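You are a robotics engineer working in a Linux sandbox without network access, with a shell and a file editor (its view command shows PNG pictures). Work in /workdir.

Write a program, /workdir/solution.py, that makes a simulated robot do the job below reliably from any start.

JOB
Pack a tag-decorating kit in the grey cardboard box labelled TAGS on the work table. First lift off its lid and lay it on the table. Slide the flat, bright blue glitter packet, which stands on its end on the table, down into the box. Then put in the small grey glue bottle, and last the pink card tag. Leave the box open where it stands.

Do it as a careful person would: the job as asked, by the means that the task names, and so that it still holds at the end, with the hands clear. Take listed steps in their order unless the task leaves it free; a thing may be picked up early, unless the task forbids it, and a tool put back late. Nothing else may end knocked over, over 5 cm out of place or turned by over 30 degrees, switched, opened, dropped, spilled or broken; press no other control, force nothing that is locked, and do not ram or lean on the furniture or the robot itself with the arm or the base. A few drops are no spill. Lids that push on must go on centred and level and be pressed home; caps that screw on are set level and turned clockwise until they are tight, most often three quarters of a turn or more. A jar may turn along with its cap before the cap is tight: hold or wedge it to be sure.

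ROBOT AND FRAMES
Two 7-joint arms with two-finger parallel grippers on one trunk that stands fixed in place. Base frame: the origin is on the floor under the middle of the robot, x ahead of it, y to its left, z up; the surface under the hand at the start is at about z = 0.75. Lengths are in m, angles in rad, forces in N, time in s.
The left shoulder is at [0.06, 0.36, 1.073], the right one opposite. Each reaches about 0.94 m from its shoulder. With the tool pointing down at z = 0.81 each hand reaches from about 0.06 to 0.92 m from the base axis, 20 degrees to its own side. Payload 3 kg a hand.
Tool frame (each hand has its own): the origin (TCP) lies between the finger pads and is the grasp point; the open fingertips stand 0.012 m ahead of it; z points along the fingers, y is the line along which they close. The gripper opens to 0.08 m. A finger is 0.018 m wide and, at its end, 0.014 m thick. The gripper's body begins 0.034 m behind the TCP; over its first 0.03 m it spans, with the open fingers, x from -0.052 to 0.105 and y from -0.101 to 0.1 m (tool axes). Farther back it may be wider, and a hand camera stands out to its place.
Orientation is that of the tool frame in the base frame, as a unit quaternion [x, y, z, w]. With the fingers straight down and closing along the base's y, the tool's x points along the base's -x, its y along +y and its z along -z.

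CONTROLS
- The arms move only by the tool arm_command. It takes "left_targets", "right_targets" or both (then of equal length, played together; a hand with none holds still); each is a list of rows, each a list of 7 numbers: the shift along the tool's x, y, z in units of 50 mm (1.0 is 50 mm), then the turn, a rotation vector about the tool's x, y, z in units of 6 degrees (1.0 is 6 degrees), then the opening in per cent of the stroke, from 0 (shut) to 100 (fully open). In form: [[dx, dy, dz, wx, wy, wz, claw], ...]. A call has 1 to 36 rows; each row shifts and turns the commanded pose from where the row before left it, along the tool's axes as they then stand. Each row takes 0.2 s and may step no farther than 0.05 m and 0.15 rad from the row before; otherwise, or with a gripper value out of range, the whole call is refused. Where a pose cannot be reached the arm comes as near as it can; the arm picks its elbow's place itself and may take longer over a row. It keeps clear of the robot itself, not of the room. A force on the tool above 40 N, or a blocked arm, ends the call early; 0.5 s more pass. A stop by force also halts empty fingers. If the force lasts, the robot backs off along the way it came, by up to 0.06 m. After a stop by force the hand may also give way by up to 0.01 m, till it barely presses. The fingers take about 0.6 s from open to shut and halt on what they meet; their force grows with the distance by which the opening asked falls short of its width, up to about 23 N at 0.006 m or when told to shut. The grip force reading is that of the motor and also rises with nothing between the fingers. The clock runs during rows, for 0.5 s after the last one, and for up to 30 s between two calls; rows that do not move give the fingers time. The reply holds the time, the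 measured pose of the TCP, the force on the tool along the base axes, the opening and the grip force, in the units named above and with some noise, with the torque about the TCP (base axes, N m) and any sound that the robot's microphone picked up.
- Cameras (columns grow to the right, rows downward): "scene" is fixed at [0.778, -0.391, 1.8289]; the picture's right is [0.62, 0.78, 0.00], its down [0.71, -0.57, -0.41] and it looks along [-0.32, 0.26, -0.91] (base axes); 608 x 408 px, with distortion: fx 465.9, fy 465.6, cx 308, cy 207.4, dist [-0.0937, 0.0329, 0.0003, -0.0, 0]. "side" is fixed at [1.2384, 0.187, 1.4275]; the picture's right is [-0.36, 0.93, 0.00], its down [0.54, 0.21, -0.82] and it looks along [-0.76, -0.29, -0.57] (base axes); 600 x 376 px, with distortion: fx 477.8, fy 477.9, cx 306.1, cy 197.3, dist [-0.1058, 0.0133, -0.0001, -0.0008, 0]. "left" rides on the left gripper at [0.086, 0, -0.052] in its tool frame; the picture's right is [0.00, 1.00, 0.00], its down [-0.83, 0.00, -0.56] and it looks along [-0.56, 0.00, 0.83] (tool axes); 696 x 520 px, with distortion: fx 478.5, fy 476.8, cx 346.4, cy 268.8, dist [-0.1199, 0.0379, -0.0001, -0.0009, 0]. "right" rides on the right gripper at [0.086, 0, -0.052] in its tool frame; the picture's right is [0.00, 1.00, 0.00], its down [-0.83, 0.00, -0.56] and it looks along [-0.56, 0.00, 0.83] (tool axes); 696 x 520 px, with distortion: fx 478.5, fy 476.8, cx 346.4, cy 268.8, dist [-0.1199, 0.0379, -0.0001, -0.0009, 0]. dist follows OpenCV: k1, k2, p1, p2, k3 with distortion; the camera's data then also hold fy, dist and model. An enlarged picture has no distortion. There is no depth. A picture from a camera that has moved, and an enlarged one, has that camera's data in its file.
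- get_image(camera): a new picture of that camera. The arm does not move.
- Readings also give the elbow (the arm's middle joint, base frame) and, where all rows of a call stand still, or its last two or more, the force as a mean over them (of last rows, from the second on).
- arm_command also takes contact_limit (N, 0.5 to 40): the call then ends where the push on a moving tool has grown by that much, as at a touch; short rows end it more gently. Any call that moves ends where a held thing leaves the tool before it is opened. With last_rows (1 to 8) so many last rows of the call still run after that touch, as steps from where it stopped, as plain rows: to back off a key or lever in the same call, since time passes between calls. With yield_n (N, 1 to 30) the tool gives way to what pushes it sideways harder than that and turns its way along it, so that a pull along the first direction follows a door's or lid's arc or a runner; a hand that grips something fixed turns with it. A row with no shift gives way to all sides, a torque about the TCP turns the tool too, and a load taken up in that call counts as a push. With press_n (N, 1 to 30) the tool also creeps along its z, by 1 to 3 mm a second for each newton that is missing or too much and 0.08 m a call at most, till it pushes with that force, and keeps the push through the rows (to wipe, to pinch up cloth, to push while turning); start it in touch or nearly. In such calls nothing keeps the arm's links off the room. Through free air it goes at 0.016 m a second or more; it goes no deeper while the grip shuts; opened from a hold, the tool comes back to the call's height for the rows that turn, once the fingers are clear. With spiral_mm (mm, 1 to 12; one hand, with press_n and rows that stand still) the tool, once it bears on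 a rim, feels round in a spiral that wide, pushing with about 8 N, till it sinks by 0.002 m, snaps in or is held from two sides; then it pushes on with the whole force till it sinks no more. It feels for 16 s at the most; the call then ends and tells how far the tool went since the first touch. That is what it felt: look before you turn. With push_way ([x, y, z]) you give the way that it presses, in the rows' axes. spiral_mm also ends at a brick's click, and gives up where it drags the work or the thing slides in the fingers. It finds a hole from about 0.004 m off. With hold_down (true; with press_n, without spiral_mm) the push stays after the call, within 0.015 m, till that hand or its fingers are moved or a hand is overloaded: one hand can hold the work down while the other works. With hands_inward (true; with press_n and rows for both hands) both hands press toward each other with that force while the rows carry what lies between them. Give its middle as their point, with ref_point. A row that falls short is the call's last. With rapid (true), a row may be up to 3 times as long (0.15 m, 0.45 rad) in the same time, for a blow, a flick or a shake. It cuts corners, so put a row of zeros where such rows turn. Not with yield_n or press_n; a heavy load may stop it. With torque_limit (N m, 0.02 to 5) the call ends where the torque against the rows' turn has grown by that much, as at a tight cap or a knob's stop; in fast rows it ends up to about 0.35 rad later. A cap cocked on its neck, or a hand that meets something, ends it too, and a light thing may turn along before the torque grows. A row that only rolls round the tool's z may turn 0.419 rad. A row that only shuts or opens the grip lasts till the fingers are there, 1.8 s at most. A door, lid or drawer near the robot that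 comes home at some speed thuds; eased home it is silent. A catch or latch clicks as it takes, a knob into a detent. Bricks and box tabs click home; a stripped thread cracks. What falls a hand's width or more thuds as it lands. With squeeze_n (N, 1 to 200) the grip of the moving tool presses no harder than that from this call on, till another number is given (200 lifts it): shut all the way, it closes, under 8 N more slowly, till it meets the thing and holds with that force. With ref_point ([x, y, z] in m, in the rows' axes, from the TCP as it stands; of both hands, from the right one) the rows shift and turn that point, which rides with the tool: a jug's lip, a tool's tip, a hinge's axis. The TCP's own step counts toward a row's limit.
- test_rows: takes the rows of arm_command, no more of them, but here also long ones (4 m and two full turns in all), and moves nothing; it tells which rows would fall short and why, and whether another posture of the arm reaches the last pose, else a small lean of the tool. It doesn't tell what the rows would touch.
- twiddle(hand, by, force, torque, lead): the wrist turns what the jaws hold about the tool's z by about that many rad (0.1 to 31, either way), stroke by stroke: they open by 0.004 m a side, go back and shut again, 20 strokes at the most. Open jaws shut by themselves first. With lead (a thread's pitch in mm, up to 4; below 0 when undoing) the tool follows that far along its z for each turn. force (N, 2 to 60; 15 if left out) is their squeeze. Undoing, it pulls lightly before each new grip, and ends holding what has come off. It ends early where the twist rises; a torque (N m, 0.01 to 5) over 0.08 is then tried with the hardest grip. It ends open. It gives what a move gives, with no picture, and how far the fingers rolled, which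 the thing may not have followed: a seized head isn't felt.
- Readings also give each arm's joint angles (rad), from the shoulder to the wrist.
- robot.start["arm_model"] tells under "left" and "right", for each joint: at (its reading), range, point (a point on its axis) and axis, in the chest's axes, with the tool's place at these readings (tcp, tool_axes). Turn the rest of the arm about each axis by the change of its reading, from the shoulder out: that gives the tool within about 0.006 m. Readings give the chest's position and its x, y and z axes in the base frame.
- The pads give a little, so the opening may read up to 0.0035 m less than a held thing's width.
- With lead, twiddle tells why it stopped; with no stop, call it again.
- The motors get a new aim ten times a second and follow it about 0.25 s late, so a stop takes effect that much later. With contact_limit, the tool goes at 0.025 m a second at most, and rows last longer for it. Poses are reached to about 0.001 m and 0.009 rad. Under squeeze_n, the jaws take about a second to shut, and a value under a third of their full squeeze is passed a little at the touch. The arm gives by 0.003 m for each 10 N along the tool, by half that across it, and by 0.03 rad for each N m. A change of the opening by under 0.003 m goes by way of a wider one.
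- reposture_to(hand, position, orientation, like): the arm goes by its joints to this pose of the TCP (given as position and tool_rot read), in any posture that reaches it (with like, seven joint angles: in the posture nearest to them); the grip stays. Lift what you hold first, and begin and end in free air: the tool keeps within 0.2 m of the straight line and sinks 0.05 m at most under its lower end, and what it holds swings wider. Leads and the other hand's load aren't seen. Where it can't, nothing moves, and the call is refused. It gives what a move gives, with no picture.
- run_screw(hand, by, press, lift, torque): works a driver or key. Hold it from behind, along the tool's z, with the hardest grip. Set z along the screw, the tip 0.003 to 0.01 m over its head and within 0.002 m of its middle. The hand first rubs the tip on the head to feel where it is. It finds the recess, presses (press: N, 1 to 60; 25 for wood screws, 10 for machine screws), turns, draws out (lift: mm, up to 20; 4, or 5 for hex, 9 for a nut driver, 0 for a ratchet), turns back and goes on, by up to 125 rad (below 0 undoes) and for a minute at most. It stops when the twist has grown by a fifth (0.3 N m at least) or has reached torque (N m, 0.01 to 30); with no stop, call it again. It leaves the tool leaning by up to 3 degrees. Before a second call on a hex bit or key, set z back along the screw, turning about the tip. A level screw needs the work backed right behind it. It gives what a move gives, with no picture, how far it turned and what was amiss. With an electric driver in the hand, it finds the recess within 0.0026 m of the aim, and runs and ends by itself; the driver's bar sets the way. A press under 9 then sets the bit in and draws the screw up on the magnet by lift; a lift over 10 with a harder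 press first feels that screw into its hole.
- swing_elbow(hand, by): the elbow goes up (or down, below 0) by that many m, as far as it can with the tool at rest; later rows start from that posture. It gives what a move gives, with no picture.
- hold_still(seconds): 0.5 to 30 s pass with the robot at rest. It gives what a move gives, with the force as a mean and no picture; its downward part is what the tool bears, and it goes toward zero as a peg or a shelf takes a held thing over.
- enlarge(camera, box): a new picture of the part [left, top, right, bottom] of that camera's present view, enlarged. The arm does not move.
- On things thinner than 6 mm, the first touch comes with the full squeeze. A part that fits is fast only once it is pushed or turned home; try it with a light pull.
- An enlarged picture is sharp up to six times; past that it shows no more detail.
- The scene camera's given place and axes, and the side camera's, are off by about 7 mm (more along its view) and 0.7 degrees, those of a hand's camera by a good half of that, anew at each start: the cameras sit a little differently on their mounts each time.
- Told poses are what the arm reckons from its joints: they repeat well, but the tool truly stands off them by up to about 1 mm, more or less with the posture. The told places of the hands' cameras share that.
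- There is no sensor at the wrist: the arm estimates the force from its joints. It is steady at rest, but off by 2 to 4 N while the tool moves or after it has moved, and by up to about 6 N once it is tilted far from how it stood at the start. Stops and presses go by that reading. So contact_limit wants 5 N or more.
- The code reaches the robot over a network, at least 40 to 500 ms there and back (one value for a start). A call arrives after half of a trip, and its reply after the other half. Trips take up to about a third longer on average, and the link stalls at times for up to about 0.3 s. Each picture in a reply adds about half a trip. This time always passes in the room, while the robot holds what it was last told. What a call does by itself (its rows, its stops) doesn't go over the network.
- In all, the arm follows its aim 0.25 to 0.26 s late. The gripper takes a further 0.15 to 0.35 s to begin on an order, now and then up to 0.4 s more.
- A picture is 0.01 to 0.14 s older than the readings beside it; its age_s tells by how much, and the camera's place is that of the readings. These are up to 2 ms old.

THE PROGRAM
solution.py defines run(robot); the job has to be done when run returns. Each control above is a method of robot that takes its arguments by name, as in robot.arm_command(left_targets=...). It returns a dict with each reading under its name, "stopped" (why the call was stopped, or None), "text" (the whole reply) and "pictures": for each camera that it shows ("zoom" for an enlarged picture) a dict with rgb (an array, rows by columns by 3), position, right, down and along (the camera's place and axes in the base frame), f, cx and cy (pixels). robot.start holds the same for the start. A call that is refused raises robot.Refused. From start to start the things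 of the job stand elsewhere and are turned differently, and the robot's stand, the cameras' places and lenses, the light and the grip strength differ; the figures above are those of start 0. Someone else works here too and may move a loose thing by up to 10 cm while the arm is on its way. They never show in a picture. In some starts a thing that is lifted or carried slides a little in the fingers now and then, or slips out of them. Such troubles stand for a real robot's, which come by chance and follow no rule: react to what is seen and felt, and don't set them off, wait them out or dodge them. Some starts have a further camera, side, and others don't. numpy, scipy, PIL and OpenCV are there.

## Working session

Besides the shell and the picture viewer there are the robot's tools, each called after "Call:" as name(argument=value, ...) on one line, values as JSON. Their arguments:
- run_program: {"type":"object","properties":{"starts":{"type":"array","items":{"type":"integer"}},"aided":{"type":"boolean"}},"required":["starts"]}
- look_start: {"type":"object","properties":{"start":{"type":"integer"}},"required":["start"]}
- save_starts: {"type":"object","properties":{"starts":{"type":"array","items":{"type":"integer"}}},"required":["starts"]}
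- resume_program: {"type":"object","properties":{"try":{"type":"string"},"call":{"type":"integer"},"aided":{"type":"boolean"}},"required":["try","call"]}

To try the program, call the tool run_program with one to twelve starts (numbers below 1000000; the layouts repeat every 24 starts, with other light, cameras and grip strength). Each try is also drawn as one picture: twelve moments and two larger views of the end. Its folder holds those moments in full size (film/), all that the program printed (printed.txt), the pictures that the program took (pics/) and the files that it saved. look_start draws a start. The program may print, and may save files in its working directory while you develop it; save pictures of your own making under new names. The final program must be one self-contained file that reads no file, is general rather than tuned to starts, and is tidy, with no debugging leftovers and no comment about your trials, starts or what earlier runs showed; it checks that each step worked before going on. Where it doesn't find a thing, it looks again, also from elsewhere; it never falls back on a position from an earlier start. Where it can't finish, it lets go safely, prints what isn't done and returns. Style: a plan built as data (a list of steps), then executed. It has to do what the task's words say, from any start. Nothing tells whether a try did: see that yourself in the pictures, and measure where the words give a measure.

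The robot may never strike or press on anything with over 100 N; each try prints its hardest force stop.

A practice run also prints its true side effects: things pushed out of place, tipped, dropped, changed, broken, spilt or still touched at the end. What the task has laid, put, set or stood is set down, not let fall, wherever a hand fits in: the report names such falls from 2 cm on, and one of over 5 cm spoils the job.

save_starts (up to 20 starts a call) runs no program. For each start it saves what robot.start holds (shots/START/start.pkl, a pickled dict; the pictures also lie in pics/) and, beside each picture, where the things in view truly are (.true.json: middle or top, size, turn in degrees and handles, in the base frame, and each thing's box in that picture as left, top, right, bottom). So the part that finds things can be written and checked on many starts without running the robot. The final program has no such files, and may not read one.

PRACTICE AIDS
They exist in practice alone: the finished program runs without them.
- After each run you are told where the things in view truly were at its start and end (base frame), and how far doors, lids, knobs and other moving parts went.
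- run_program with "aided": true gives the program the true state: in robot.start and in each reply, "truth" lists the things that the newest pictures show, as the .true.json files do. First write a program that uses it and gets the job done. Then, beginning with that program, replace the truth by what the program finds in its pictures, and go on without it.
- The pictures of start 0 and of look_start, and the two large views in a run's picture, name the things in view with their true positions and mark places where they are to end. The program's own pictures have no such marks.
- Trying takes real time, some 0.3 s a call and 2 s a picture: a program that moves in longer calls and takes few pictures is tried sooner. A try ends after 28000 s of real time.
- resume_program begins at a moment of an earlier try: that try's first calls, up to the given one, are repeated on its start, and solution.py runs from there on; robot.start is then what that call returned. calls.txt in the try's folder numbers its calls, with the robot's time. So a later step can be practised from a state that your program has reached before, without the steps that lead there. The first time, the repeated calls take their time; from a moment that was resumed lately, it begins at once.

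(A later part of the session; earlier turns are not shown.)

```bash
cd /workdir && cat src/a_vision.py
```

```text
"""Pack a tag-decorating kit: lid off, then glitter packet, glue bottle and card tag into the box."""
import copy
import functools
import itertools
from dataclasses import dataclass
from typing import Callable

import cv2
import numpy as np
from scipy.ndimage import distance_transform_edt, map_coordinates, uniform_filter1d
from scipy.optimize import least_squares
from scipy.spatial.transform import Rotation

TABLE = 0.75
UP = np.array([0.0, 0.0, 1.0])
HANDS = ("left", "right")
DEG = np.pi / 180


class Trouble(Exception):
    """Something did not go as planned; the step may be tried again."""


# ---------------------------------------------------------------- geometry

def vec(*values):
    return np.array(values, float)


def heading(angle):
    return vec(np.cos(angle), np.sin(angle), 0)


def wrap(angle, period=2 * np.pi):
    return (angle + period / 2) % period - period / 2


def ramp(value, zero, one):
    return np.clip((value - zero) / (one - zero), 0, 1)


def frame(position=(0, 0, 0), turn=(0, 0, 0)):
    """A rigid transform from a position and a rotation vector or matrix."""
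    result = np.eye(4)
    result[:3, :3] = turn if np.ndim(turn) == 2 else cv2.Rodrigues(np.array(turn, float))[0]
    result[:3, 3] = position
    return result


def inverse(pose):
    return frame(-pose[:3, :3].T @ pose[:3, 3], pose[:3, :3].T)


def apply(pose, points):
    return np.asarray(points) @ pose[:3, :3].T + pose[:3, 3]


def shifted(pose, shift):
    return frame(shift) @ pose


def place(pose):
    return pose[:3, 3].copy()


def bearing(direction):
    return np.arctan2(direction[1], direction[0])


def apart(a, b):
    return np.linalg.norm(a[:3, 3] - b[:3, 3])


def angle_between(a, b):
    return np.arccos(np.clip((np.sum(a[:3, :3] * b[:3, :3]) - 1) / 2, -1, 1))


def between(a, b, share):
    step = inverse(a) @ b
    return a @ frame(share * place(step), share * Rotation.from_matrix(step[:3, :3]).as_rotvec())


def about(point, turn):
    """The transform that turns by a rotation vector about a point."""
    return frame(point, turn) @ frame(-np.asarray(point))


def tightness(gap, least, ample):
    """A cost: none for an ample gap, one for the least gap that will do, endless below that."""
    return np.inf if gap < least else ramp(gap, ample, least)


# ---------------------------------------------------------------- the things

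def cuboid(half, middle=(0, 0, 0)):
    return np.array(list(itertools.product((-1, 1), repeat=3))) * half + middle


def shell(half, middle=(0, 0, 0), pitch=0.008):
    """Points all over the surface of a cuboid."""
    grid = np.array(list(itertools.product(*[np.linspace(-1, 1, int(2 * h / pitch) + 2) for h in half])))
    return grid[abs(grid).max(1) == 1] * half + middle


def rounded(half, radius):
    ways = np.array([w for w in itertools.product((0, 1), repeat=3) if any(w)], float)
    corner = np.array(half) - radius + radius * ways / np.linalg.norm(ways, axis=1)[:, None]
    return (cuboid(1.0)[:, None] * corner).reshape(-1, 3)


def lathe(*rings):
    angles = np.linspace(0, 2 * np.pi, 24, endpoint=False)
    return np.array([radius * heading(a) + height * UP for radius, height in rings for a in angles])


def turns(count, span, tip=(0, 0, 0)):
    return [frame(turn=UP * span * k / count) @ frame(turn=tip) for k in range(count)]


@dataclass(frozen=True, eq=False)
class Shape:
    """A thing as convex parts about its middle, with its colour and the ways it can rest."""
    name: str
    colour: str
    half: np.ndarray
    parts: list
    rests: list

    def resting(self, spot, rest):
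        height = np.abs(rest[2, :3]) @ self.half
        return frame([spot[0], spot[1], TABLE + height], rest[:3, :3])

    def corners(self, pose):
        return apply(pose, np.vstack(self.parts))

    def distance(self, pose, points):
        """How far each point is from the thing's bounding box."""
        return np.linalg.norm(np.maximum(abs(apply(inverse(pose), points)) - self.half, 0), axis=-1)


def make_shapes():
    box, lid = vec(0.0755, 0.041, 0.07), vec(0.08, 0.0455, 0.011)
    packet, bottle, tag = vec(0.0355, 0.02, 0.0555), vec(0.014, 0.014, 0.0425), vec(0.028, 0.0004, 0.05)
    card = [[side * x, y, z] for x, z in ((0.0281, -0.0501), (0.0281, 0.0361), (0.0151, 0.0501))
            for side in (-1, 1) for y in (-tag[1], tag[1])]
    on_side, on_edge = (np.pi / 2, 0, 0), (0, np.pi / 2, 0)
    return (
        Shape("shut box", "grey", vec(*lid[:2], box[2]), [rounded(box, 0.002), rounded(lid, 0.002) + LID_SEAT], turns(12, np.pi)),
        Shape("box", "grey", box, [rounded(box, 0.002)], turns(12, np.pi)),
        Shape("lid", "grey", lid, [rounded(lid, 0.002)], turns(12, np.pi)),
        Shape("glitter packet", "blue", packet, [rounded(packet, 0.0038)],
              turns(12, np.pi) + turns(12, np.pi, on_side) + turns(12, np.pi, on_edge)),
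        Shape("glue bottle", "olive", bottle,
              [lathe((0.012, -0.0425), (0.014, -0.039), (0.014, 0.0075), (0.007, 0.022)),
               lathe((0.008, 0.0255), (0.008, 0.0425))],
              turns(1, 0) + turns(24, 2 * np.pi, on_side)),
        Shape("card tag", "pink", tag, [np.array(card)], turns(24, 2 * np.pi, on_side)),
    )


LID_SEAT = vec(0, 0, 0.062)
SHUT_BOX, BOX, LID, PACKET, BOTTLE, TAG = make_shapes()


# ---------------------------------------------------------------- pictures

def off_wood(red, blue):
    """How far a hue lies off the table's wood: above zero toward pink, below toward green and grey."""
    return red + 0.4 * blue - 0.125


COLOURS = {
    "wood": lambda red, blue, light: ramp(abs(off_wood(red, blue)), 0.13, 0.09) * ramp(blue, -0.03, -0.08),
    "blue": lambda red, blue, light: ramp(blue - red, 0.4, 0.55) * ramp(blue, 0.1, 0.16) * ramp(light, 2.9, 3.3),
    "grey": lambda red, blue, light: ramp(blue - red, 0.55, 0.42) * np.maximum(
        ramp(blue - red - 0.2 * ramp(light, 4.0, 5.0), -0.08, 0.02) * ramp(blue, -0.1, -0.03),
        ramp(light, 4.1, 3.8) * ramp(red, 0.14, 0.06)),  # in the shade it takes on the table's tint
    "olive": lambda red, blue, light: (ramp(off_wood(red, blue), -0.07, -0.13) * ramp(blue, -0.02, -0.07)
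                                       * ramp(red, -0.26, -0.18)),
    "pale": lambda red, blue, light: ramp(blue - red, 0.2, 0.12) * ramp(light, 3.6, 4.0),
    "pink": lambda red, blue, light: (ramp(off_wood(red, blue), 0.02, 0.08) * ramp(abs(blue), 0.17, 0.11)
                                      * ramp(red, 0.54, 0.46)),
}


class Camera:
    """What is learnt about a hand's camera: how it sits off its told place, and its colour cast."""

    def __init__(self):
        self.mount = np.zeros(6)
        self.cast = 0.0


class View:
    """One picture of a hand's camera, with the parts of it that are hidden by something nearer."""

    def __init__(self, picture, camera):
        self.camera = camera
        axes = np.column_stack([picture[key] for key in ("right", "down", "along")])
        self.told = frame(picture["position"], Rotation.from_matrix(axes).as_matrix())
        self.focus = vec(picture["f"], picture.get("fy", picture["f"]))
        self.middle = vec(picture["cx"], picture["cy"])
        self.lens = np.array(picture.get("dist", np.zeros(5)), float)
        self.rgb = cv2.GaussianBlur(np.asarray(picture["rgb"], np.float32), (0, 0), 0.8)
        self.open = np.ones(self.rgb.shape[:2], np.float32)
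        self.maps = {}

    @property
    def eye(self):
        return self.told @ frame(self.camera.mount[:3], self.camera.mount[3:])

    def rays(self, points):
        local = apply(inverse(self.eye), points)
        return np.clip(local[..., :2] / np.maximum(local[..., 2:], 0.005), -8, 8)

    def project(self, points):
        ray = self.rays(points)
        k1, k2, p1, p2, k3 = self.lens
        square = (ray ** 2).sum(-1, keepdims=True)
        skew = 2 * ray * (ray @ vec(p2, p1))[..., None] + square * vec(p2, p1)
        bent = ray * (1 + square * (k1 + square * (k2 + square * k3))) + skew
        return np.clip(self.middle + self.focus * bent, -9000, 9000)

    def ground(self, pixel, height):
        """The point at this height that a pixel looks at."""
        bent = (np.array(pixel, float) - self.middle) / self.focus
        ray = cv2.undistortPoints(bent.reshape(1, 1, 2), np.eye(3), self.lens).ravel()
        way = self.eye[:3, :3] @ vec(*ray, 1)
        return place(self.eye) + way * (height - self.eye[2, 3]) / min(way[2], -0.05)

    def doubt(self, shape, pose):
        """By how many pixels the thing's outline may be off, given how well the camera's place is known."""
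        error = 0.0005 if self.camera.mount.any() else 0.001
        return max(1, error * self.focus[0] / max(shape.distance(pose, place(self.eye)), 0.06))

    def hues(self):
        logs = np.log(cv2.GaussianBlur(self.rgb, (0, 0), 0.9) + 4)
        red, blue = logs[..., 0] - logs[..., 1], logs[..., 2] - logs[..., 1]
        return red - self.camera.cast, blue + 0.7 * self.camera.cast, logs.mean(2)

    def colour(self, name):
        if name not in self.maps:
            self.maps[name] = COLOURS[name](*self.hues()).astype(np.float32)
        return self.maps[name]

    def cover(self, points):
        """The mask of a convex body."""
        ring = points[cv2.convexHull(self.rays(points).astype(np.float32), returnPoints=False).ravel()]
        line = np.linspace(ring, np.roll(ring, -1, 0), 8, axis=1).reshape(-1, 3)
        return cv2.fillPoly(np.zeros_like(self.open), [self.project(line).round().astype(np.int32)], 1) > 0

    def without(self, bodies):
        """The same view with these convex bodies masked out."""
        view = copy.copy(self)
        view.open = self.open.copy()
        for body in bodies:
            view.open[self.cover(body)] = 0
        return view


def sample(image, pixels):
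    pixels = pixels.astype(np.float32)
    return cv2.remap(image, pixels[..., 0], pixels[..., 1], cv2.INTER_LINEAR)


def outline(view, shape, pose, count=140):
    """Points of the shape's silhouette (in its own frame) and their outward normals in the picture."""
    rings = []
    for part in shape.parts:
        rays = view.rays(apply(pose, part)).astype(np.float32)
        order = cv2.convexHull(rays, returnPoints=False).ravel()
        order = np.append(order, order[0])
        along = np.append(0, np.cumsum(np.linalg.norm(np.diff(rays[order], axis=0), axis=1)))
        rings.append((part[order], rays[order], along))
    step = sum(along[-1] for _, _, along in rings) / count + 1e-9
    points, ahead = [], []
    for index, (corners, _, along) in enumerate(rings):
        at = np.arange(step / 2, along[-1], step)
        here, there = (np.column_stack([np.interp(s, along, c) for c in corners.T]) for s in (at, at + step / 20))
        keep = np.ones(len(at), bool)
        for _, rays, _ in rings[:index] + rings[index + 1:]:
            side, to = np.diff(rays, axis=0), view.rays(apply(pose, here))[:, None] - rays[:-1]
            keep &= (side[:, 0] * to[..., 1] - side[:, 1] * to[..., 0] < 0).any(1)
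        points.append(here[keep])
        ahead.append(there[keep])
    points, ahead = np.vstack(points), np.vstack(ahead)
    pixels = view.project(apply(pose, points))
    tangent = view.project(apply(pose, ahead)) - pixels
    normals = tangent[:, ::-1] * (1, -1) / (np.linalg.norm(tangent, axis=1)[:, None] + 1e-9)
    return points, pixels, normals


def edges(view, shape, pose, reach):
    """For each silhouette point, the edge nearby with the shape's colour on its inner side only."""
    points, pixels, normals = outline(view, shape, pose)
    if not len(points):
        return points, pixels, normals, np.zeros(0, bool), np.zeros(0, bool)
    steps = np.arange(-round(reach) - 5, round(reach) + 5.1, 0.5)
    line = pixels[:, None] + steps[:, None] * normals[:, None]
    rgb = sample(view.rgb, line)
    slope = np.roll(rgb, -1, 1) - np.roll(rgb, 1, 1)
    slope = np.linalg.norm(slope - 0.6 * slope.mean(2, keepdims=True), axis=2)
    own = sample(view.colour(shape.colour), line)
    if shape.colour == "blue":  # its glossy sides turn grey at a grazing view
        own = np.minimum(own + 0.5 * sample(view.colour("grey"), line), 1)
    own = uniform_filter1d(own, 5, axis=1)
    free = uniform_filter1d(sample(view.open, line), 15, axis=1) > 0.99
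    gate = (np.roll(own, 6, 1) - np.roll(own, -6, 1)) * free * (abs(steps) <= reach)
    before, after = np.roll(slope, 1, 1), np.roll(slope, -1, 1)
    score = np.sqrt(slope) * gate * (slope >= before) * (slope > after) / (1 + (steps / reach) ** 2)
    best = (np.arange(len(points)), score.argmax(1))
    fine = 0.25 * (after - before)[best] / np.maximum((2 * slope - before - after)[best], 1e-6)
    found = (score[best] > 0) & (gate[best] > 0.25)
    marks = pixels + normals * (steps[best[1]] + np.clip(fine, -0.25, 0.25))[:, None]
    return points, marks, normals, found, free[:, len(steps) // 2]


ON_TABLE = vec(0.05, 0.05, 1e-5, 1e-5, 1e-5, 0.5)
MOUNT_ERROR = vec(0.004, 0.004, 0.006, 0.007, 0.007, 0.007)


@dataclass(eq=False)
class Sighting:
    pose: np.ndarray
    match: float
    seen: float

    @property
    def good(self):
        return self.match > 0.62 and self.seen > 0.35

    @property
    def merit(self):
        return self.match * min(self.seen + 0.2, 1)


def fit(views, shape, pose, play=ON_TABLE, pivot=None, camera=None, reaches=(12, 8, 5, 3, 3)):
    """Lay the shape's silhouette on the edges in the views.

    play is how far the pose may shift and turn in the pivot's frame. With a camera, its mount is fitted too.
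    """
    pivot = frame(place(pose)) if pivot is None else pivot
    local = inverse(pivot) @ pose
    scale = play if camera is None else np.append(play, MOUNT_ERROR)
    state = np.zeros(6) if camera is None else np.append(np.zeros(6), camera.mount / MOUNT_ERROR)

    def settle(state):
        change = state * scale
        if camera is not None:
            camera.mount = change[6:]
        return pivot @ frame(change[:3], change[3:6]) @ local

    def misses(state, marks):
        pose = settle(state)
        return [((view.project(apply(pose, points)) - pixels) * normals).sum(1) / doubt
                for view, doubt, (points, pixels, normals, _, _) in zip(views, doubts, marks)]

    def cost(state, marks, soft):
        gaps = np.concatenate([gap[mark[3]] for gap, mark in zip(misses(state, marks), marks)])
        return np.append(0.5 * gaps / (1 + (gaps / soft) ** 2) ** 0.35, state)

    for reach in reaches:
        doubts = [view.doubt(shape, settle(state)) for view in views]
        marks = [edges(view, shape, settle(state), reach * doubt) for view, doubt in zip(views, doubts)]
        state = least_squares(cost, state, args=(marks, reach / 3), x_scale="jac", max_nfev=8).x
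    hit = np.concatenate([mark[3] & (abs(gap) < 2) for gap, mark in zip(misses(state, marks), marks)])
    free = np.concatenate([mark[4] for mark in marks])
    return Sighting(settle(state), (hit & free).sum() / max(free.sum(), 1), free.sum() / max(len(free), 1))


def slide(view, shape, pose, field):
    """Move a resting pose to where its outline best encloses the colour; gives a score and that pose."""
    _, pixels, normals = outline(view, shape, pose, 60)
    if len(pixels) < 10:
        return -1, pose
    middle = view.project(place(pose))
    size = np.median(np.linalg.norm(pixels - middle, axis=1))
    shifts = np.stack(np.meshgrid(*[np.linspace(-0.6, 0.6, 17) * size] * 2), -1).reshape(-1, 1, 2)
    margin = normals * max(3, 0.08 * size)
    inner, outer, core = (sample(field, shifts + p).mean(1) for p in
                          (pixels - margin, pixels + margin, (pixels + middle) / 2))
    score = inner - outer + 0.5 * core
    return score.max(), frame(view.ground(middle + shifts[score.argmax(), 0], pose[2, 3]), pose[:3, :3])


def search(view, shape):
    """Sightings of the shape resting on the table anywhere in the view, the best first."""
    colour = view.colour(shape.colour)
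    field = cv2.GaussianBlur((colour - 0.5) * view.open, (0, 0), 1.5)
    mask = cv2.morphologyEx(np.uint8(field > 0.05), cv2.MORPH_OPEN, np.ones((5, 5), np.uint8))
    _, _, stats, middles = cv2.connectedComponentsWithStats(mask)
    face = 4 * np.prod(np.sort(shape.half)[1:])
    guesses = []
    for area, pixel in zip(stats[1:, cv2.CC_STAT_AREA], middles[1:]):
        spot = view.ground(pixel, TABLE + shape.half[2])
        share = area * (np.linalg.norm(spot - place(view.eye)) / view.focus[0]) ** 2 / face
        if 0.12 < share < 6:
            for rest in shape.rests:
                pose = shape.resting(spot, rest)
                guesses.append(slide(view, shape, frame(view.ground(pixel, pose[2, 3]), pose[:3, :3]), field))
    guesses = sorted(guesses, key=lambda guess: -guess[0])[:6]
    sightings = [fit([view], shape, slide(view, shape, pose, field)[1]) for score, pose in guesses if score > 0.25]
    return sorted(sightings, key=lambda sighting: -sighting.merit)


def learn_cast(camera, views):
    """Set the camera's colour cast so that the table's wood has its usual hue."""
    for _ in range(2):
        red, blue, _ = (np.concatenate([h[::4, ::4].ravel() for h in hue]) for hue in zip(*(v.hues() for v in views)))
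        brown = (blue < -0.2) & (blue > -0.55) & (abs(off_wood(red, blue)) < 0.2)
        if brown.any():
            camera.cast += float(np.median(off_wood(red, blue)[brown])) / 0.72
    for view in views:
        view.maps.clear()
```

```bash
cd /workdir && cat src/b_arms.py src/c_scene.py
```

```text
# ---------------------------------------------------------------- the hands

SIDE = {"left": 1, "right": -1}
OTHER = {"left": "right", "right": "left"}
SHOULDER = {hand: vec(0.06, 0.36 * side, 1.073) for hand, side in SIDE.items()}
WRIST, FINGERTIP = vec(0, 0, -0.207), 0.012
CAMERA_AT, CAMERA_WAY = vec(0.086, 0, -0.052), vec(-0.56, 0, 0.83)
STROKE = 0.08
TRAVEL = TABLE + 0.28  # a held thing passes over the box at this height of the tool
GUARDED = TABLE + 0.17  # below this height a hand comes down ready to stop at a touch

PALM = np.vstack([shell((0.032, 0.101, 0.033), (0, 0, -0.067)), shell((0.01, 0.02, 0.02), (-0.042, 0, -0.054))])
HAND_BODY = np.vstack([PALM, shell((0.02, 0.02, 0.02), CAMERA_AT),
                       shell((0.05, 0.05, 0.07), (0, 0, -0.17), pitch=0.02)])


def fingers(opening, margin=0.0):
    """Points on each of the two fingers, in the tool frame."""
    finger = np.array([(x, opening / 2 + y, z)
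                       for z in np.linspace(FINGERTIP + margin, -0.036, 7)
                       for x in np.linspace(-1, 1, 3) * (0.0105 + margin)
                       for y in np.linspace(-margin, np.interp(z, (-0.02, FINGERTIP), (0.027, 0.015)) + margin, 3)])
    return [finger * (1, side, 1) for side in (-1, 1)]


@functools.lru_cache(maxsize=None)
def hand_points(opening):
    return np.vstack([HAND_BODY, *fingers(opening)])


def tool(position, yaw, pitch=0.0, roll=0.0):
    """A tool pose; with all angles zero the fingers point down and the camera is on the robot's side."""
    return frame(position, Rotation.from_euler("ZYX", [yaw, np.pi + pitch, roll]).as_matrix())


def easy_yaw(hand, pose):
    """The yaw at which the last joint of the wrist is in the middle of its range."""
    return bearing(apply(pose, WRIST) - SHOULDER[hand]) - SIDE[hand] * 45 * DEG


def stance(hand, pose):
    """The pose as position, yaw, pitch and roll, with the yaw that the wrist would take."""
    easy = easy_yaw(hand, pose)
    return vec(*place(pose), easy + wrap(bearing(-pose[:3, 0]) - easy),
               np.arcsin(np.clip(pose[2, 0], -1, 1)), np.arctan2(-pose[2, 1], -pose[2, 2]))


def spare_reach(hand, pose):
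    arm = SHOULDER[hand] - apply(pose, WRIST)
    along = arm @ pose[:3, 2]
    return 0.719 - np.hypot(along, np.linalg.norm(arm - along * pose[:3, 2]) - 0.088)


def strain(hand, pose):
    """A cost that grows as the arm nears the end of its reach or of its wrist's range."""
    twist = abs(stance(hand, pose)[3] - easy_yaw(hand, pose))
    return tightness(spare_reach(hand, pose), 0.014, 0.07) + tightness(164 * DEG - twist, 18 * DEG, 90 * DEG)


def overhead(hand, pose):
    """The pose raised to the height of travel, and drawn in if that is out of reach."""
    pose = shifted(pose, UP * max(TRAVEL - pose[2, 3], 0))
    inward = heading(bearing(SHOULDER[hand] - place(pose)))
    for _ in range(30):
        if spare_reach(hand, pose) < 0.01:
            pose = shifted(pose, 0.005 * inward)
    return pose


def parked(hand):
    return tool((0.5, 0.6 * SIDE[hand], TABLE + 0.42), 0)


class Arms:
    """Drives both arms by poses in the base frame."""

    def __init__(self, robot):
        self.robot = robot
        self.reading = robot.start
        self.aim = {hand: self.pose(hand) for hand in HANDS}
        self.claw = {hand: STROKE for hand in HANDS}
        self.load = {hand: None for hand in HANDS}

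    def pose(self, hand):
        return frame(self.reading[hand + "_position"], Rotation.from_quat(self.reading[hand + "_tool_rot"]).as_matrix())

    def opening(self, hand):
        return self.reading[hand + "_opening"]

    def force(self, hand):
        return np.array(self.reading[hand + "_ft_force"])

    def rows(self, paths, step, turn):
        """Rows that lead each hand through its list of poses, all hands in time with each other."""
        stances = {hand: np.array([stance(hand, pose) for pose in [self.aim[hand], *path]])
                   for hand, path in paths.items()}
        needs = [np.maximum(np.linalg.norm(legs[:, :3], axis=1) / step, abs(legs[:, 3:]).sum(1) / turn)
                 for legs in (np.diff(line, axis=0) for line in stances.values())]
        counts = np.maximum(np.ceil(np.max(needs, axis=0)), 1).astype(int)
        rows = {}
        for hand, line in stances.items():
            poses = [self.aim[hand]] + [tool(s[:3], *s[3:]) for a, b, count in zip(line, line[1:], counts)
                                        for s in np.linspace(a, b, count + 1)[1:]]
            moves = [inverse(a) @ b for a, b in zip(poses, poses[1:])]
            rows[hand] = [vec(*place(move) / 0.05, *Rotation.from_matrix(move[:3, :3]).as_rotvec() / (6 * DEG),
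                              np.clip(100 * self.claw[hand] / STROKE, 0, 100)).tolist() for move in moves]
        return rows

    def can_follow(self, paths):
        rows = self.rows(paths, 0.2, 0.6)
        text = self.robot.test_rows(**{hand + "_targets": rows[hand][:36] for hand in rows})["text"]
        return "fall short" not in text

    def send(self, paths, step=0.04, turn=0.14, braced=False, **options):
        """Run the paths; gives the reason if the robot stopped early. Braced hands stay short of their aim."""
        rows = self.rows({hand: [*path, path[-1]] for hand, path in paths.items()}, step, turn)
        for first in range(0, len(next(iter(rows.values()))), 36):
            targets = {hand + "_targets": rows[hand][first:first + 36] for hand in rows}
            self.reading = self.robot.arm_command(**targets, **options)
            if self.reading["stopped"]:
                break
        for hand, path in paths.items():
            self.aim[hand] = self.reckon_aim(hand, path[-1], braced)
            if "left the tool" in (self.reading["stopped"] or ""):
                self.load[hand] = None
        return self.reading["stopped"]

    def reckon_aim(self, hand, goal, braced):
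        """The pose that the arm is now commanded to, from which the next rows start."""
        pose = self.pose(hand)
        if self.reading["stopped"] or apart(pose, goal) > 0.012:
            return pose
        if braced:
            return goal
        aim = between(goal, pose, 0.25)
        return frame(place(pose), aim[:3, :3]) if apart(pose, goal) > 0.002 else aim

    def move(self, paths, **options):
        """Run the paths through free air."""
        stopped = self.send(paths, **options)
        if stopped:
            raise Trouble(stopped)
        for hand, path in paths.items():
            if apart(self.pose(hand), path[-1]) > 0.012:
                raise Trouble(f"the {hand} hand fell short of its goal")

    def shift(self, hand, by, **options):
        self.move({hand: [shifted(self.aim[hand], by)]}, **options)

    def feel(self, hand, by, limit=6):
        """Go straight on slowly until something is touched; gives how much of the way was left."""
        goal = shifted(self.aim[hand], by)
        end = place(self.pose(hand)) + by
        self.send({hand: [goal]}, step=0.02, braced=True, contact_limit=limit)
        return (end - place(self.pose(hand))) @ by / np.linalg.norm(by)

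    def ease(self, hand):
        """Take the push off what the hand has come down on."""
        self.move({hand: [shifted(self.aim[hand], UP * (self.pose(hand)[2, 3] + 0.001 - self.aim[hand][2, 3]))]})

    def trim(self, hand, goal, within=0.0007):
        """Bring the measured pose onto a goal that is close by."""
        for _ in range(3):
            if apart(self.pose(hand), goal) > within or angle_between(self.pose(hand), goal) > 10 * within:
                self.move({hand: [goal @ inverse(self.pose(hand)) @ self.aim[hand]]}, step=0.01, turn=0.06)

    def grip(self, hand, opening, **options):
        self.claw[hand] = opening
        self.send({hand: [self.aim[hand]]}, **options)

    def route(self, hand, goal):
        start = self.aim[hand]
        if apart(start, goal) < 0.015 and angle_between(start, goal) < 10 * DEG:
            return [goal]
        return [overhead(hand, start), overhead(hand, goal), goal]

    def park(self, *hands):
        for hand in hands:
            if apart(self.aim[hand], parked(hand)) > 0.02:
                self.move({hand: self.route(hand, parked(hand))})

    def travel(self, hand, goal, alone=True):
        """Go up, across and down to the goal, with the other hand out of the way."""
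        if alone:
            self.park(OTHER[hand])
        path = self.route(hand, goal)
        pace = dict(step=0.03, turn=0.1) if self.load[hand] else {}
        depth = GUARDED - goal[2, 3]
        if depth > 0 and len(path) > 1:
            self.move({hand: path[:-1] + [shifted(goal, UP * depth)]}, **pace)
            self.move({hand: [goal]}, contact_limit=12)
        else:
            self.move({hand: path}, **pace)


# ---------------------------------------------------------------- the table and what stands on it

class Table:
    """The table's near edge, and how much bare wood there is around each place."""
    CELL = 0.0025
    GRID = np.stack(np.broadcast_arrays(np.arange(0.2, 1.0, CELL)[:, None], np.arange(-0.9, 0.7, CELL), TABLE), -1)

    def __init__(self, views, bodies):
        framed, shown, wooden, hue = np.zeros((4, *self.GRID.shape[:2]))
        for view in views:
            pixels = view.project(self.GRID)
            clear = sample(view.without(bodies).open, pixels) > 0.99
            wood = clear & (sample(view.colour("wood"), pixels) > 0.4)
            framed += sample(view.open, pixels) > 0.99
            shown += clear
            wooden += wood
            hue += wood * sample(off_wood(*view.hues()[:2]).astype(np.float32), pixels)
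        self.edge, self.inward = self.find_edge(hue, wooden)
        bare = (framed > 0) & (wooden >= 0.5 * shown)
        clutter = cv2.morphologyEx(np.uint8(~bare & (self.inside(self.GRID) > 0.01)), cv2.MORPH_OPEN, np.ones((4, 4)))
        self.rooms = distance_transform_edt(clutter == 0) * self.CELL

    def lookup(self, image, points, stride=1):
        cells = (np.asarray(points)[..., :2] - self.GRID[0, 0, :2]) / (self.CELL * stride)
        return map_coordinates(image, np.moveaxis(cells, -1, 0), order=1, mode="nearest")

    def find_edge(self, hue, weight):
        """The line across which the mean hue steps from the floor's wood to the table's."""
        depths, across = np.arange(0.22, 0.62, 0.001), np.arange(-0.5, 0.5, 0.005)
        lines = []
        for slant in np.arange(-8, 8.1, 0.25) * DEG:
            points = depths[:, None, None] * heading(slant) + across[:, None] * heading(slant + np.pi / 2)
            counts = self.lookup(weight, points).sum(1)
            profile = uniform_filter1d(self.lookup(hue, points).sum(1) / (counts + 20), 9)
            rise = (profile[10:] - profile[:-10]) * (np.minimum(counts[10:], counts[:-10]) > 60)
            lines.append((rise.max(), depths[rise.argmax() + 5], slant))
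        rise, edge, slant = max(lines)
        if rise < 0.02:
            raise Trouble("the table's edge is not seen")
        return edge, slant

    def spot(self, inside, across):
        return (self.edge + inside) * heading(self.inward) + across * heading(self.inward + np.pi / 2) + TABLE * UP

    def inside(self, points):
        return np.asarray(points) @ heading(self.inward) - self.edge

    def room(self, points):
        return self.lookup(self.rooms, points)


SWEEPS = (  # pairs of tool poses, left and right, from which the whole table is seen
    [(tool((0.47, left, 1.22), 0, 12 * DEG), tool((0.47, right, 1.22), 0, 12 * DEG))
     for left, right in ((0.1, -0.52), (0.42, -0.2))],
    [(tool((0.58, left, 1.15), -80 * DEG, 20 * DEG), tool((0.58, right, 1.15), 80 * DEG, 20 * DEG))
     for left, right in ((0.0, -0.55), (0.25, -0.3), (0.5, -0.05))],
)
CALIBRATION = ((-85, 0.3, 10), (0, 0.36, 20), (85, 0.3, 10))  # turn, distance and pitch of each look


class Scene:
    """Finds the things with the hands' cameras and remembers where they are."""

    def __init__(self, robot, arms):
        self.robot, self.arms = robot, arms
        self.cameras = {hand: Camera() for hand in HANDS}
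        self.poses = {}
        self.views = []
        self.table = None

    def snap(self, hand):
        view = View(self.robot.get_image(camera=hand)["pictures"][hand], self.cameras[hand])
        margin = 0.002 if self.cameras[hand].mount.any() else 0.005
        view = view.without(apply(self.arms.pose(hand), finger) for finger in fingers(self.arms.opening(hand), margin))
        self.views = self.views[-19:] + [view]
        return view

    def obstacles(self, *besides):
        return [(shape, pose) for shape, pose in self.poses.items() if shape not in besides]

    def gap(self, points, *besides):
        """The least distance from the points to the known things other than those named."""
        return min([shape.distance(pose, points).min() for shape, pose in self.obstacles(*besides)], default=1.0)

    def unblocked(self, view, shape, pose):
        """The view with the things masked that stand in front of this one."""
        def distance(other):
            return np.linalg.norm((place(other) - place(view.eye))[:2])
        flat = pose[2, 3] < TABLE + 0.02
        return view.without(other.corners(at) for other, at in self.obstacles(shape)
                            if at[2, 3] > TABLE + 0.02 and (flat or distance(at) < distance(pose)))

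    def follow(self, views, shape, guess=None, near=0.15):
        """Update a thing's pose from views of the place where it was; tells whether it was seen."""
        guess = self.poses[shape] if guess is None else guess
        views = [self.unblocked(view, shape, guess) for view in views]
        best = fit(views, shape, guess)
        if best.match < 0.8 or not best.good:
            found = [fit(views, shape, sighting.pose) for view in views for sighting in search(view, shape)[:3]]
            best = max([best] + [s for s in found if apart(s.pose, guess) < near and s.merit > best.merit + 0.05],
                       key=lambda sighting: sighting.merit)
        if best.good:
            reverse = shape.colour == "grey" and best.pose[:3, 0] @ guess[:3, 0] < 0
            self.poses[shape] = best.pose @ frame(turn=UP * np.pi * reverse)
        return best.good

    def look(self, hand, spot, turn=0.0, distance=0.28, pitch=20 * DEG):
        """Take a picture of a spot, from as near to the wished direction as the arm allows."""
        for back, share in itertools.product((0, 0.1, 0.2), np.linspace(1, 0, 11)):
            pose = tool((0, 0, 0), bearing(spot - SHOULDER[hand]) + turn * share,
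                        pitch * share - (1 - share) * (10 * DEG + back))
            pose = shifted(pose, spot - apply(pose, CAMERA_AT + (distance + back) * CAMERA_WAY))
            if strain(hand, pose) < 1.2 and pose[2, 3] > GUARDED:
                self.arms.travel(hand, pose)
                return self.snap(hand)
        raise Trouble("a place is too far away to look at")

    def nearer_hand(self, spot):
        hand = "left" if spot[1] > 0.05 else "right"
        return OTHER[hand] if self.arms.load[hand] else hand

    def inspect(self, shape, guess):
        """Look at a thing from close by, if need be from a second side."""
        spot = place(guess)
        hand = self.nearer_hand(spot)
        return any(self.follow([self.look(hand, spot, turn * SIDE[hand])], shape, guess) for turn in (0, -80 * DEG))

    def sweep(self, stations):
        views = []
        for goals in stations:
            self.arms.move({hand: [overhead(hand, self.arms.aim[hand]), goal] for hand, goal in zip(HANDS, goals)})
            views += [self.snap(hand) for hand in HANDS]
        return views

    @staticmethod
    def guesses(views, shape):
        """Different places where the thing may be, the likeliest first."""
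        sightings = sorted((s for view in views for s in search(view, shape) if s.match > 0.5 and s.seen > 0.3),
                           key=lambda s: -s.merit - 0.1 * abs(s.pose[2, 2]))
        poses = []
        for sighting in sightings:
            reachable = min(np.linalg.norm(place(sighting.pose) - at) for at in SHOULDER.values()) < 0.88
            if reachable and all(apart(sighting.pose, pose) > 0.05 for pose in poses):
                poses.append(sighting.pose)
        return poses[:3]

    def locate(self, shape, views=()):
        """Find a thing: where it was, where these views suggest, or else anywhere on the table."""
        if shape in self.poses and self.inspect(shape, self.poses[shape]):
            return
        self.poses.pop(shape, None)
        for stations in ([], *SWEEPS):
            if any(self.inspect(shape, guess) for guess in self.guesses(self.sweep(stations) or views, shape)):
                return
        raise Trouble(f"the {shape.name} is not found")

    def calibrate(self, hand, shape, guess):
        """Learn how the camera sits on the hand by looking at one thing from three sides; tells whether that worked."""
        camera = self.cameras[hand]
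        views = [self.unblocked(self.look(hand, place(guess), turn * DEG, distance, pitch * DEG), shape, guess)
                 for turn, distance, pitch in CALIBRATION]
        sighting = fit(views, shape, guess, camera=camera, reaches=(16, 20, 12, 8, 5, 3, 3))
        agreed = sighting.match > 0.8 and sighting.seen > 0.6 and np.all(abs(camera.mount) < 4 * MOUNT_ERROR)
        if agreed:
            self.poses[shape] = sighting.pose
        else:
            camera.mount = np.zeros(6)
        return agreed
```

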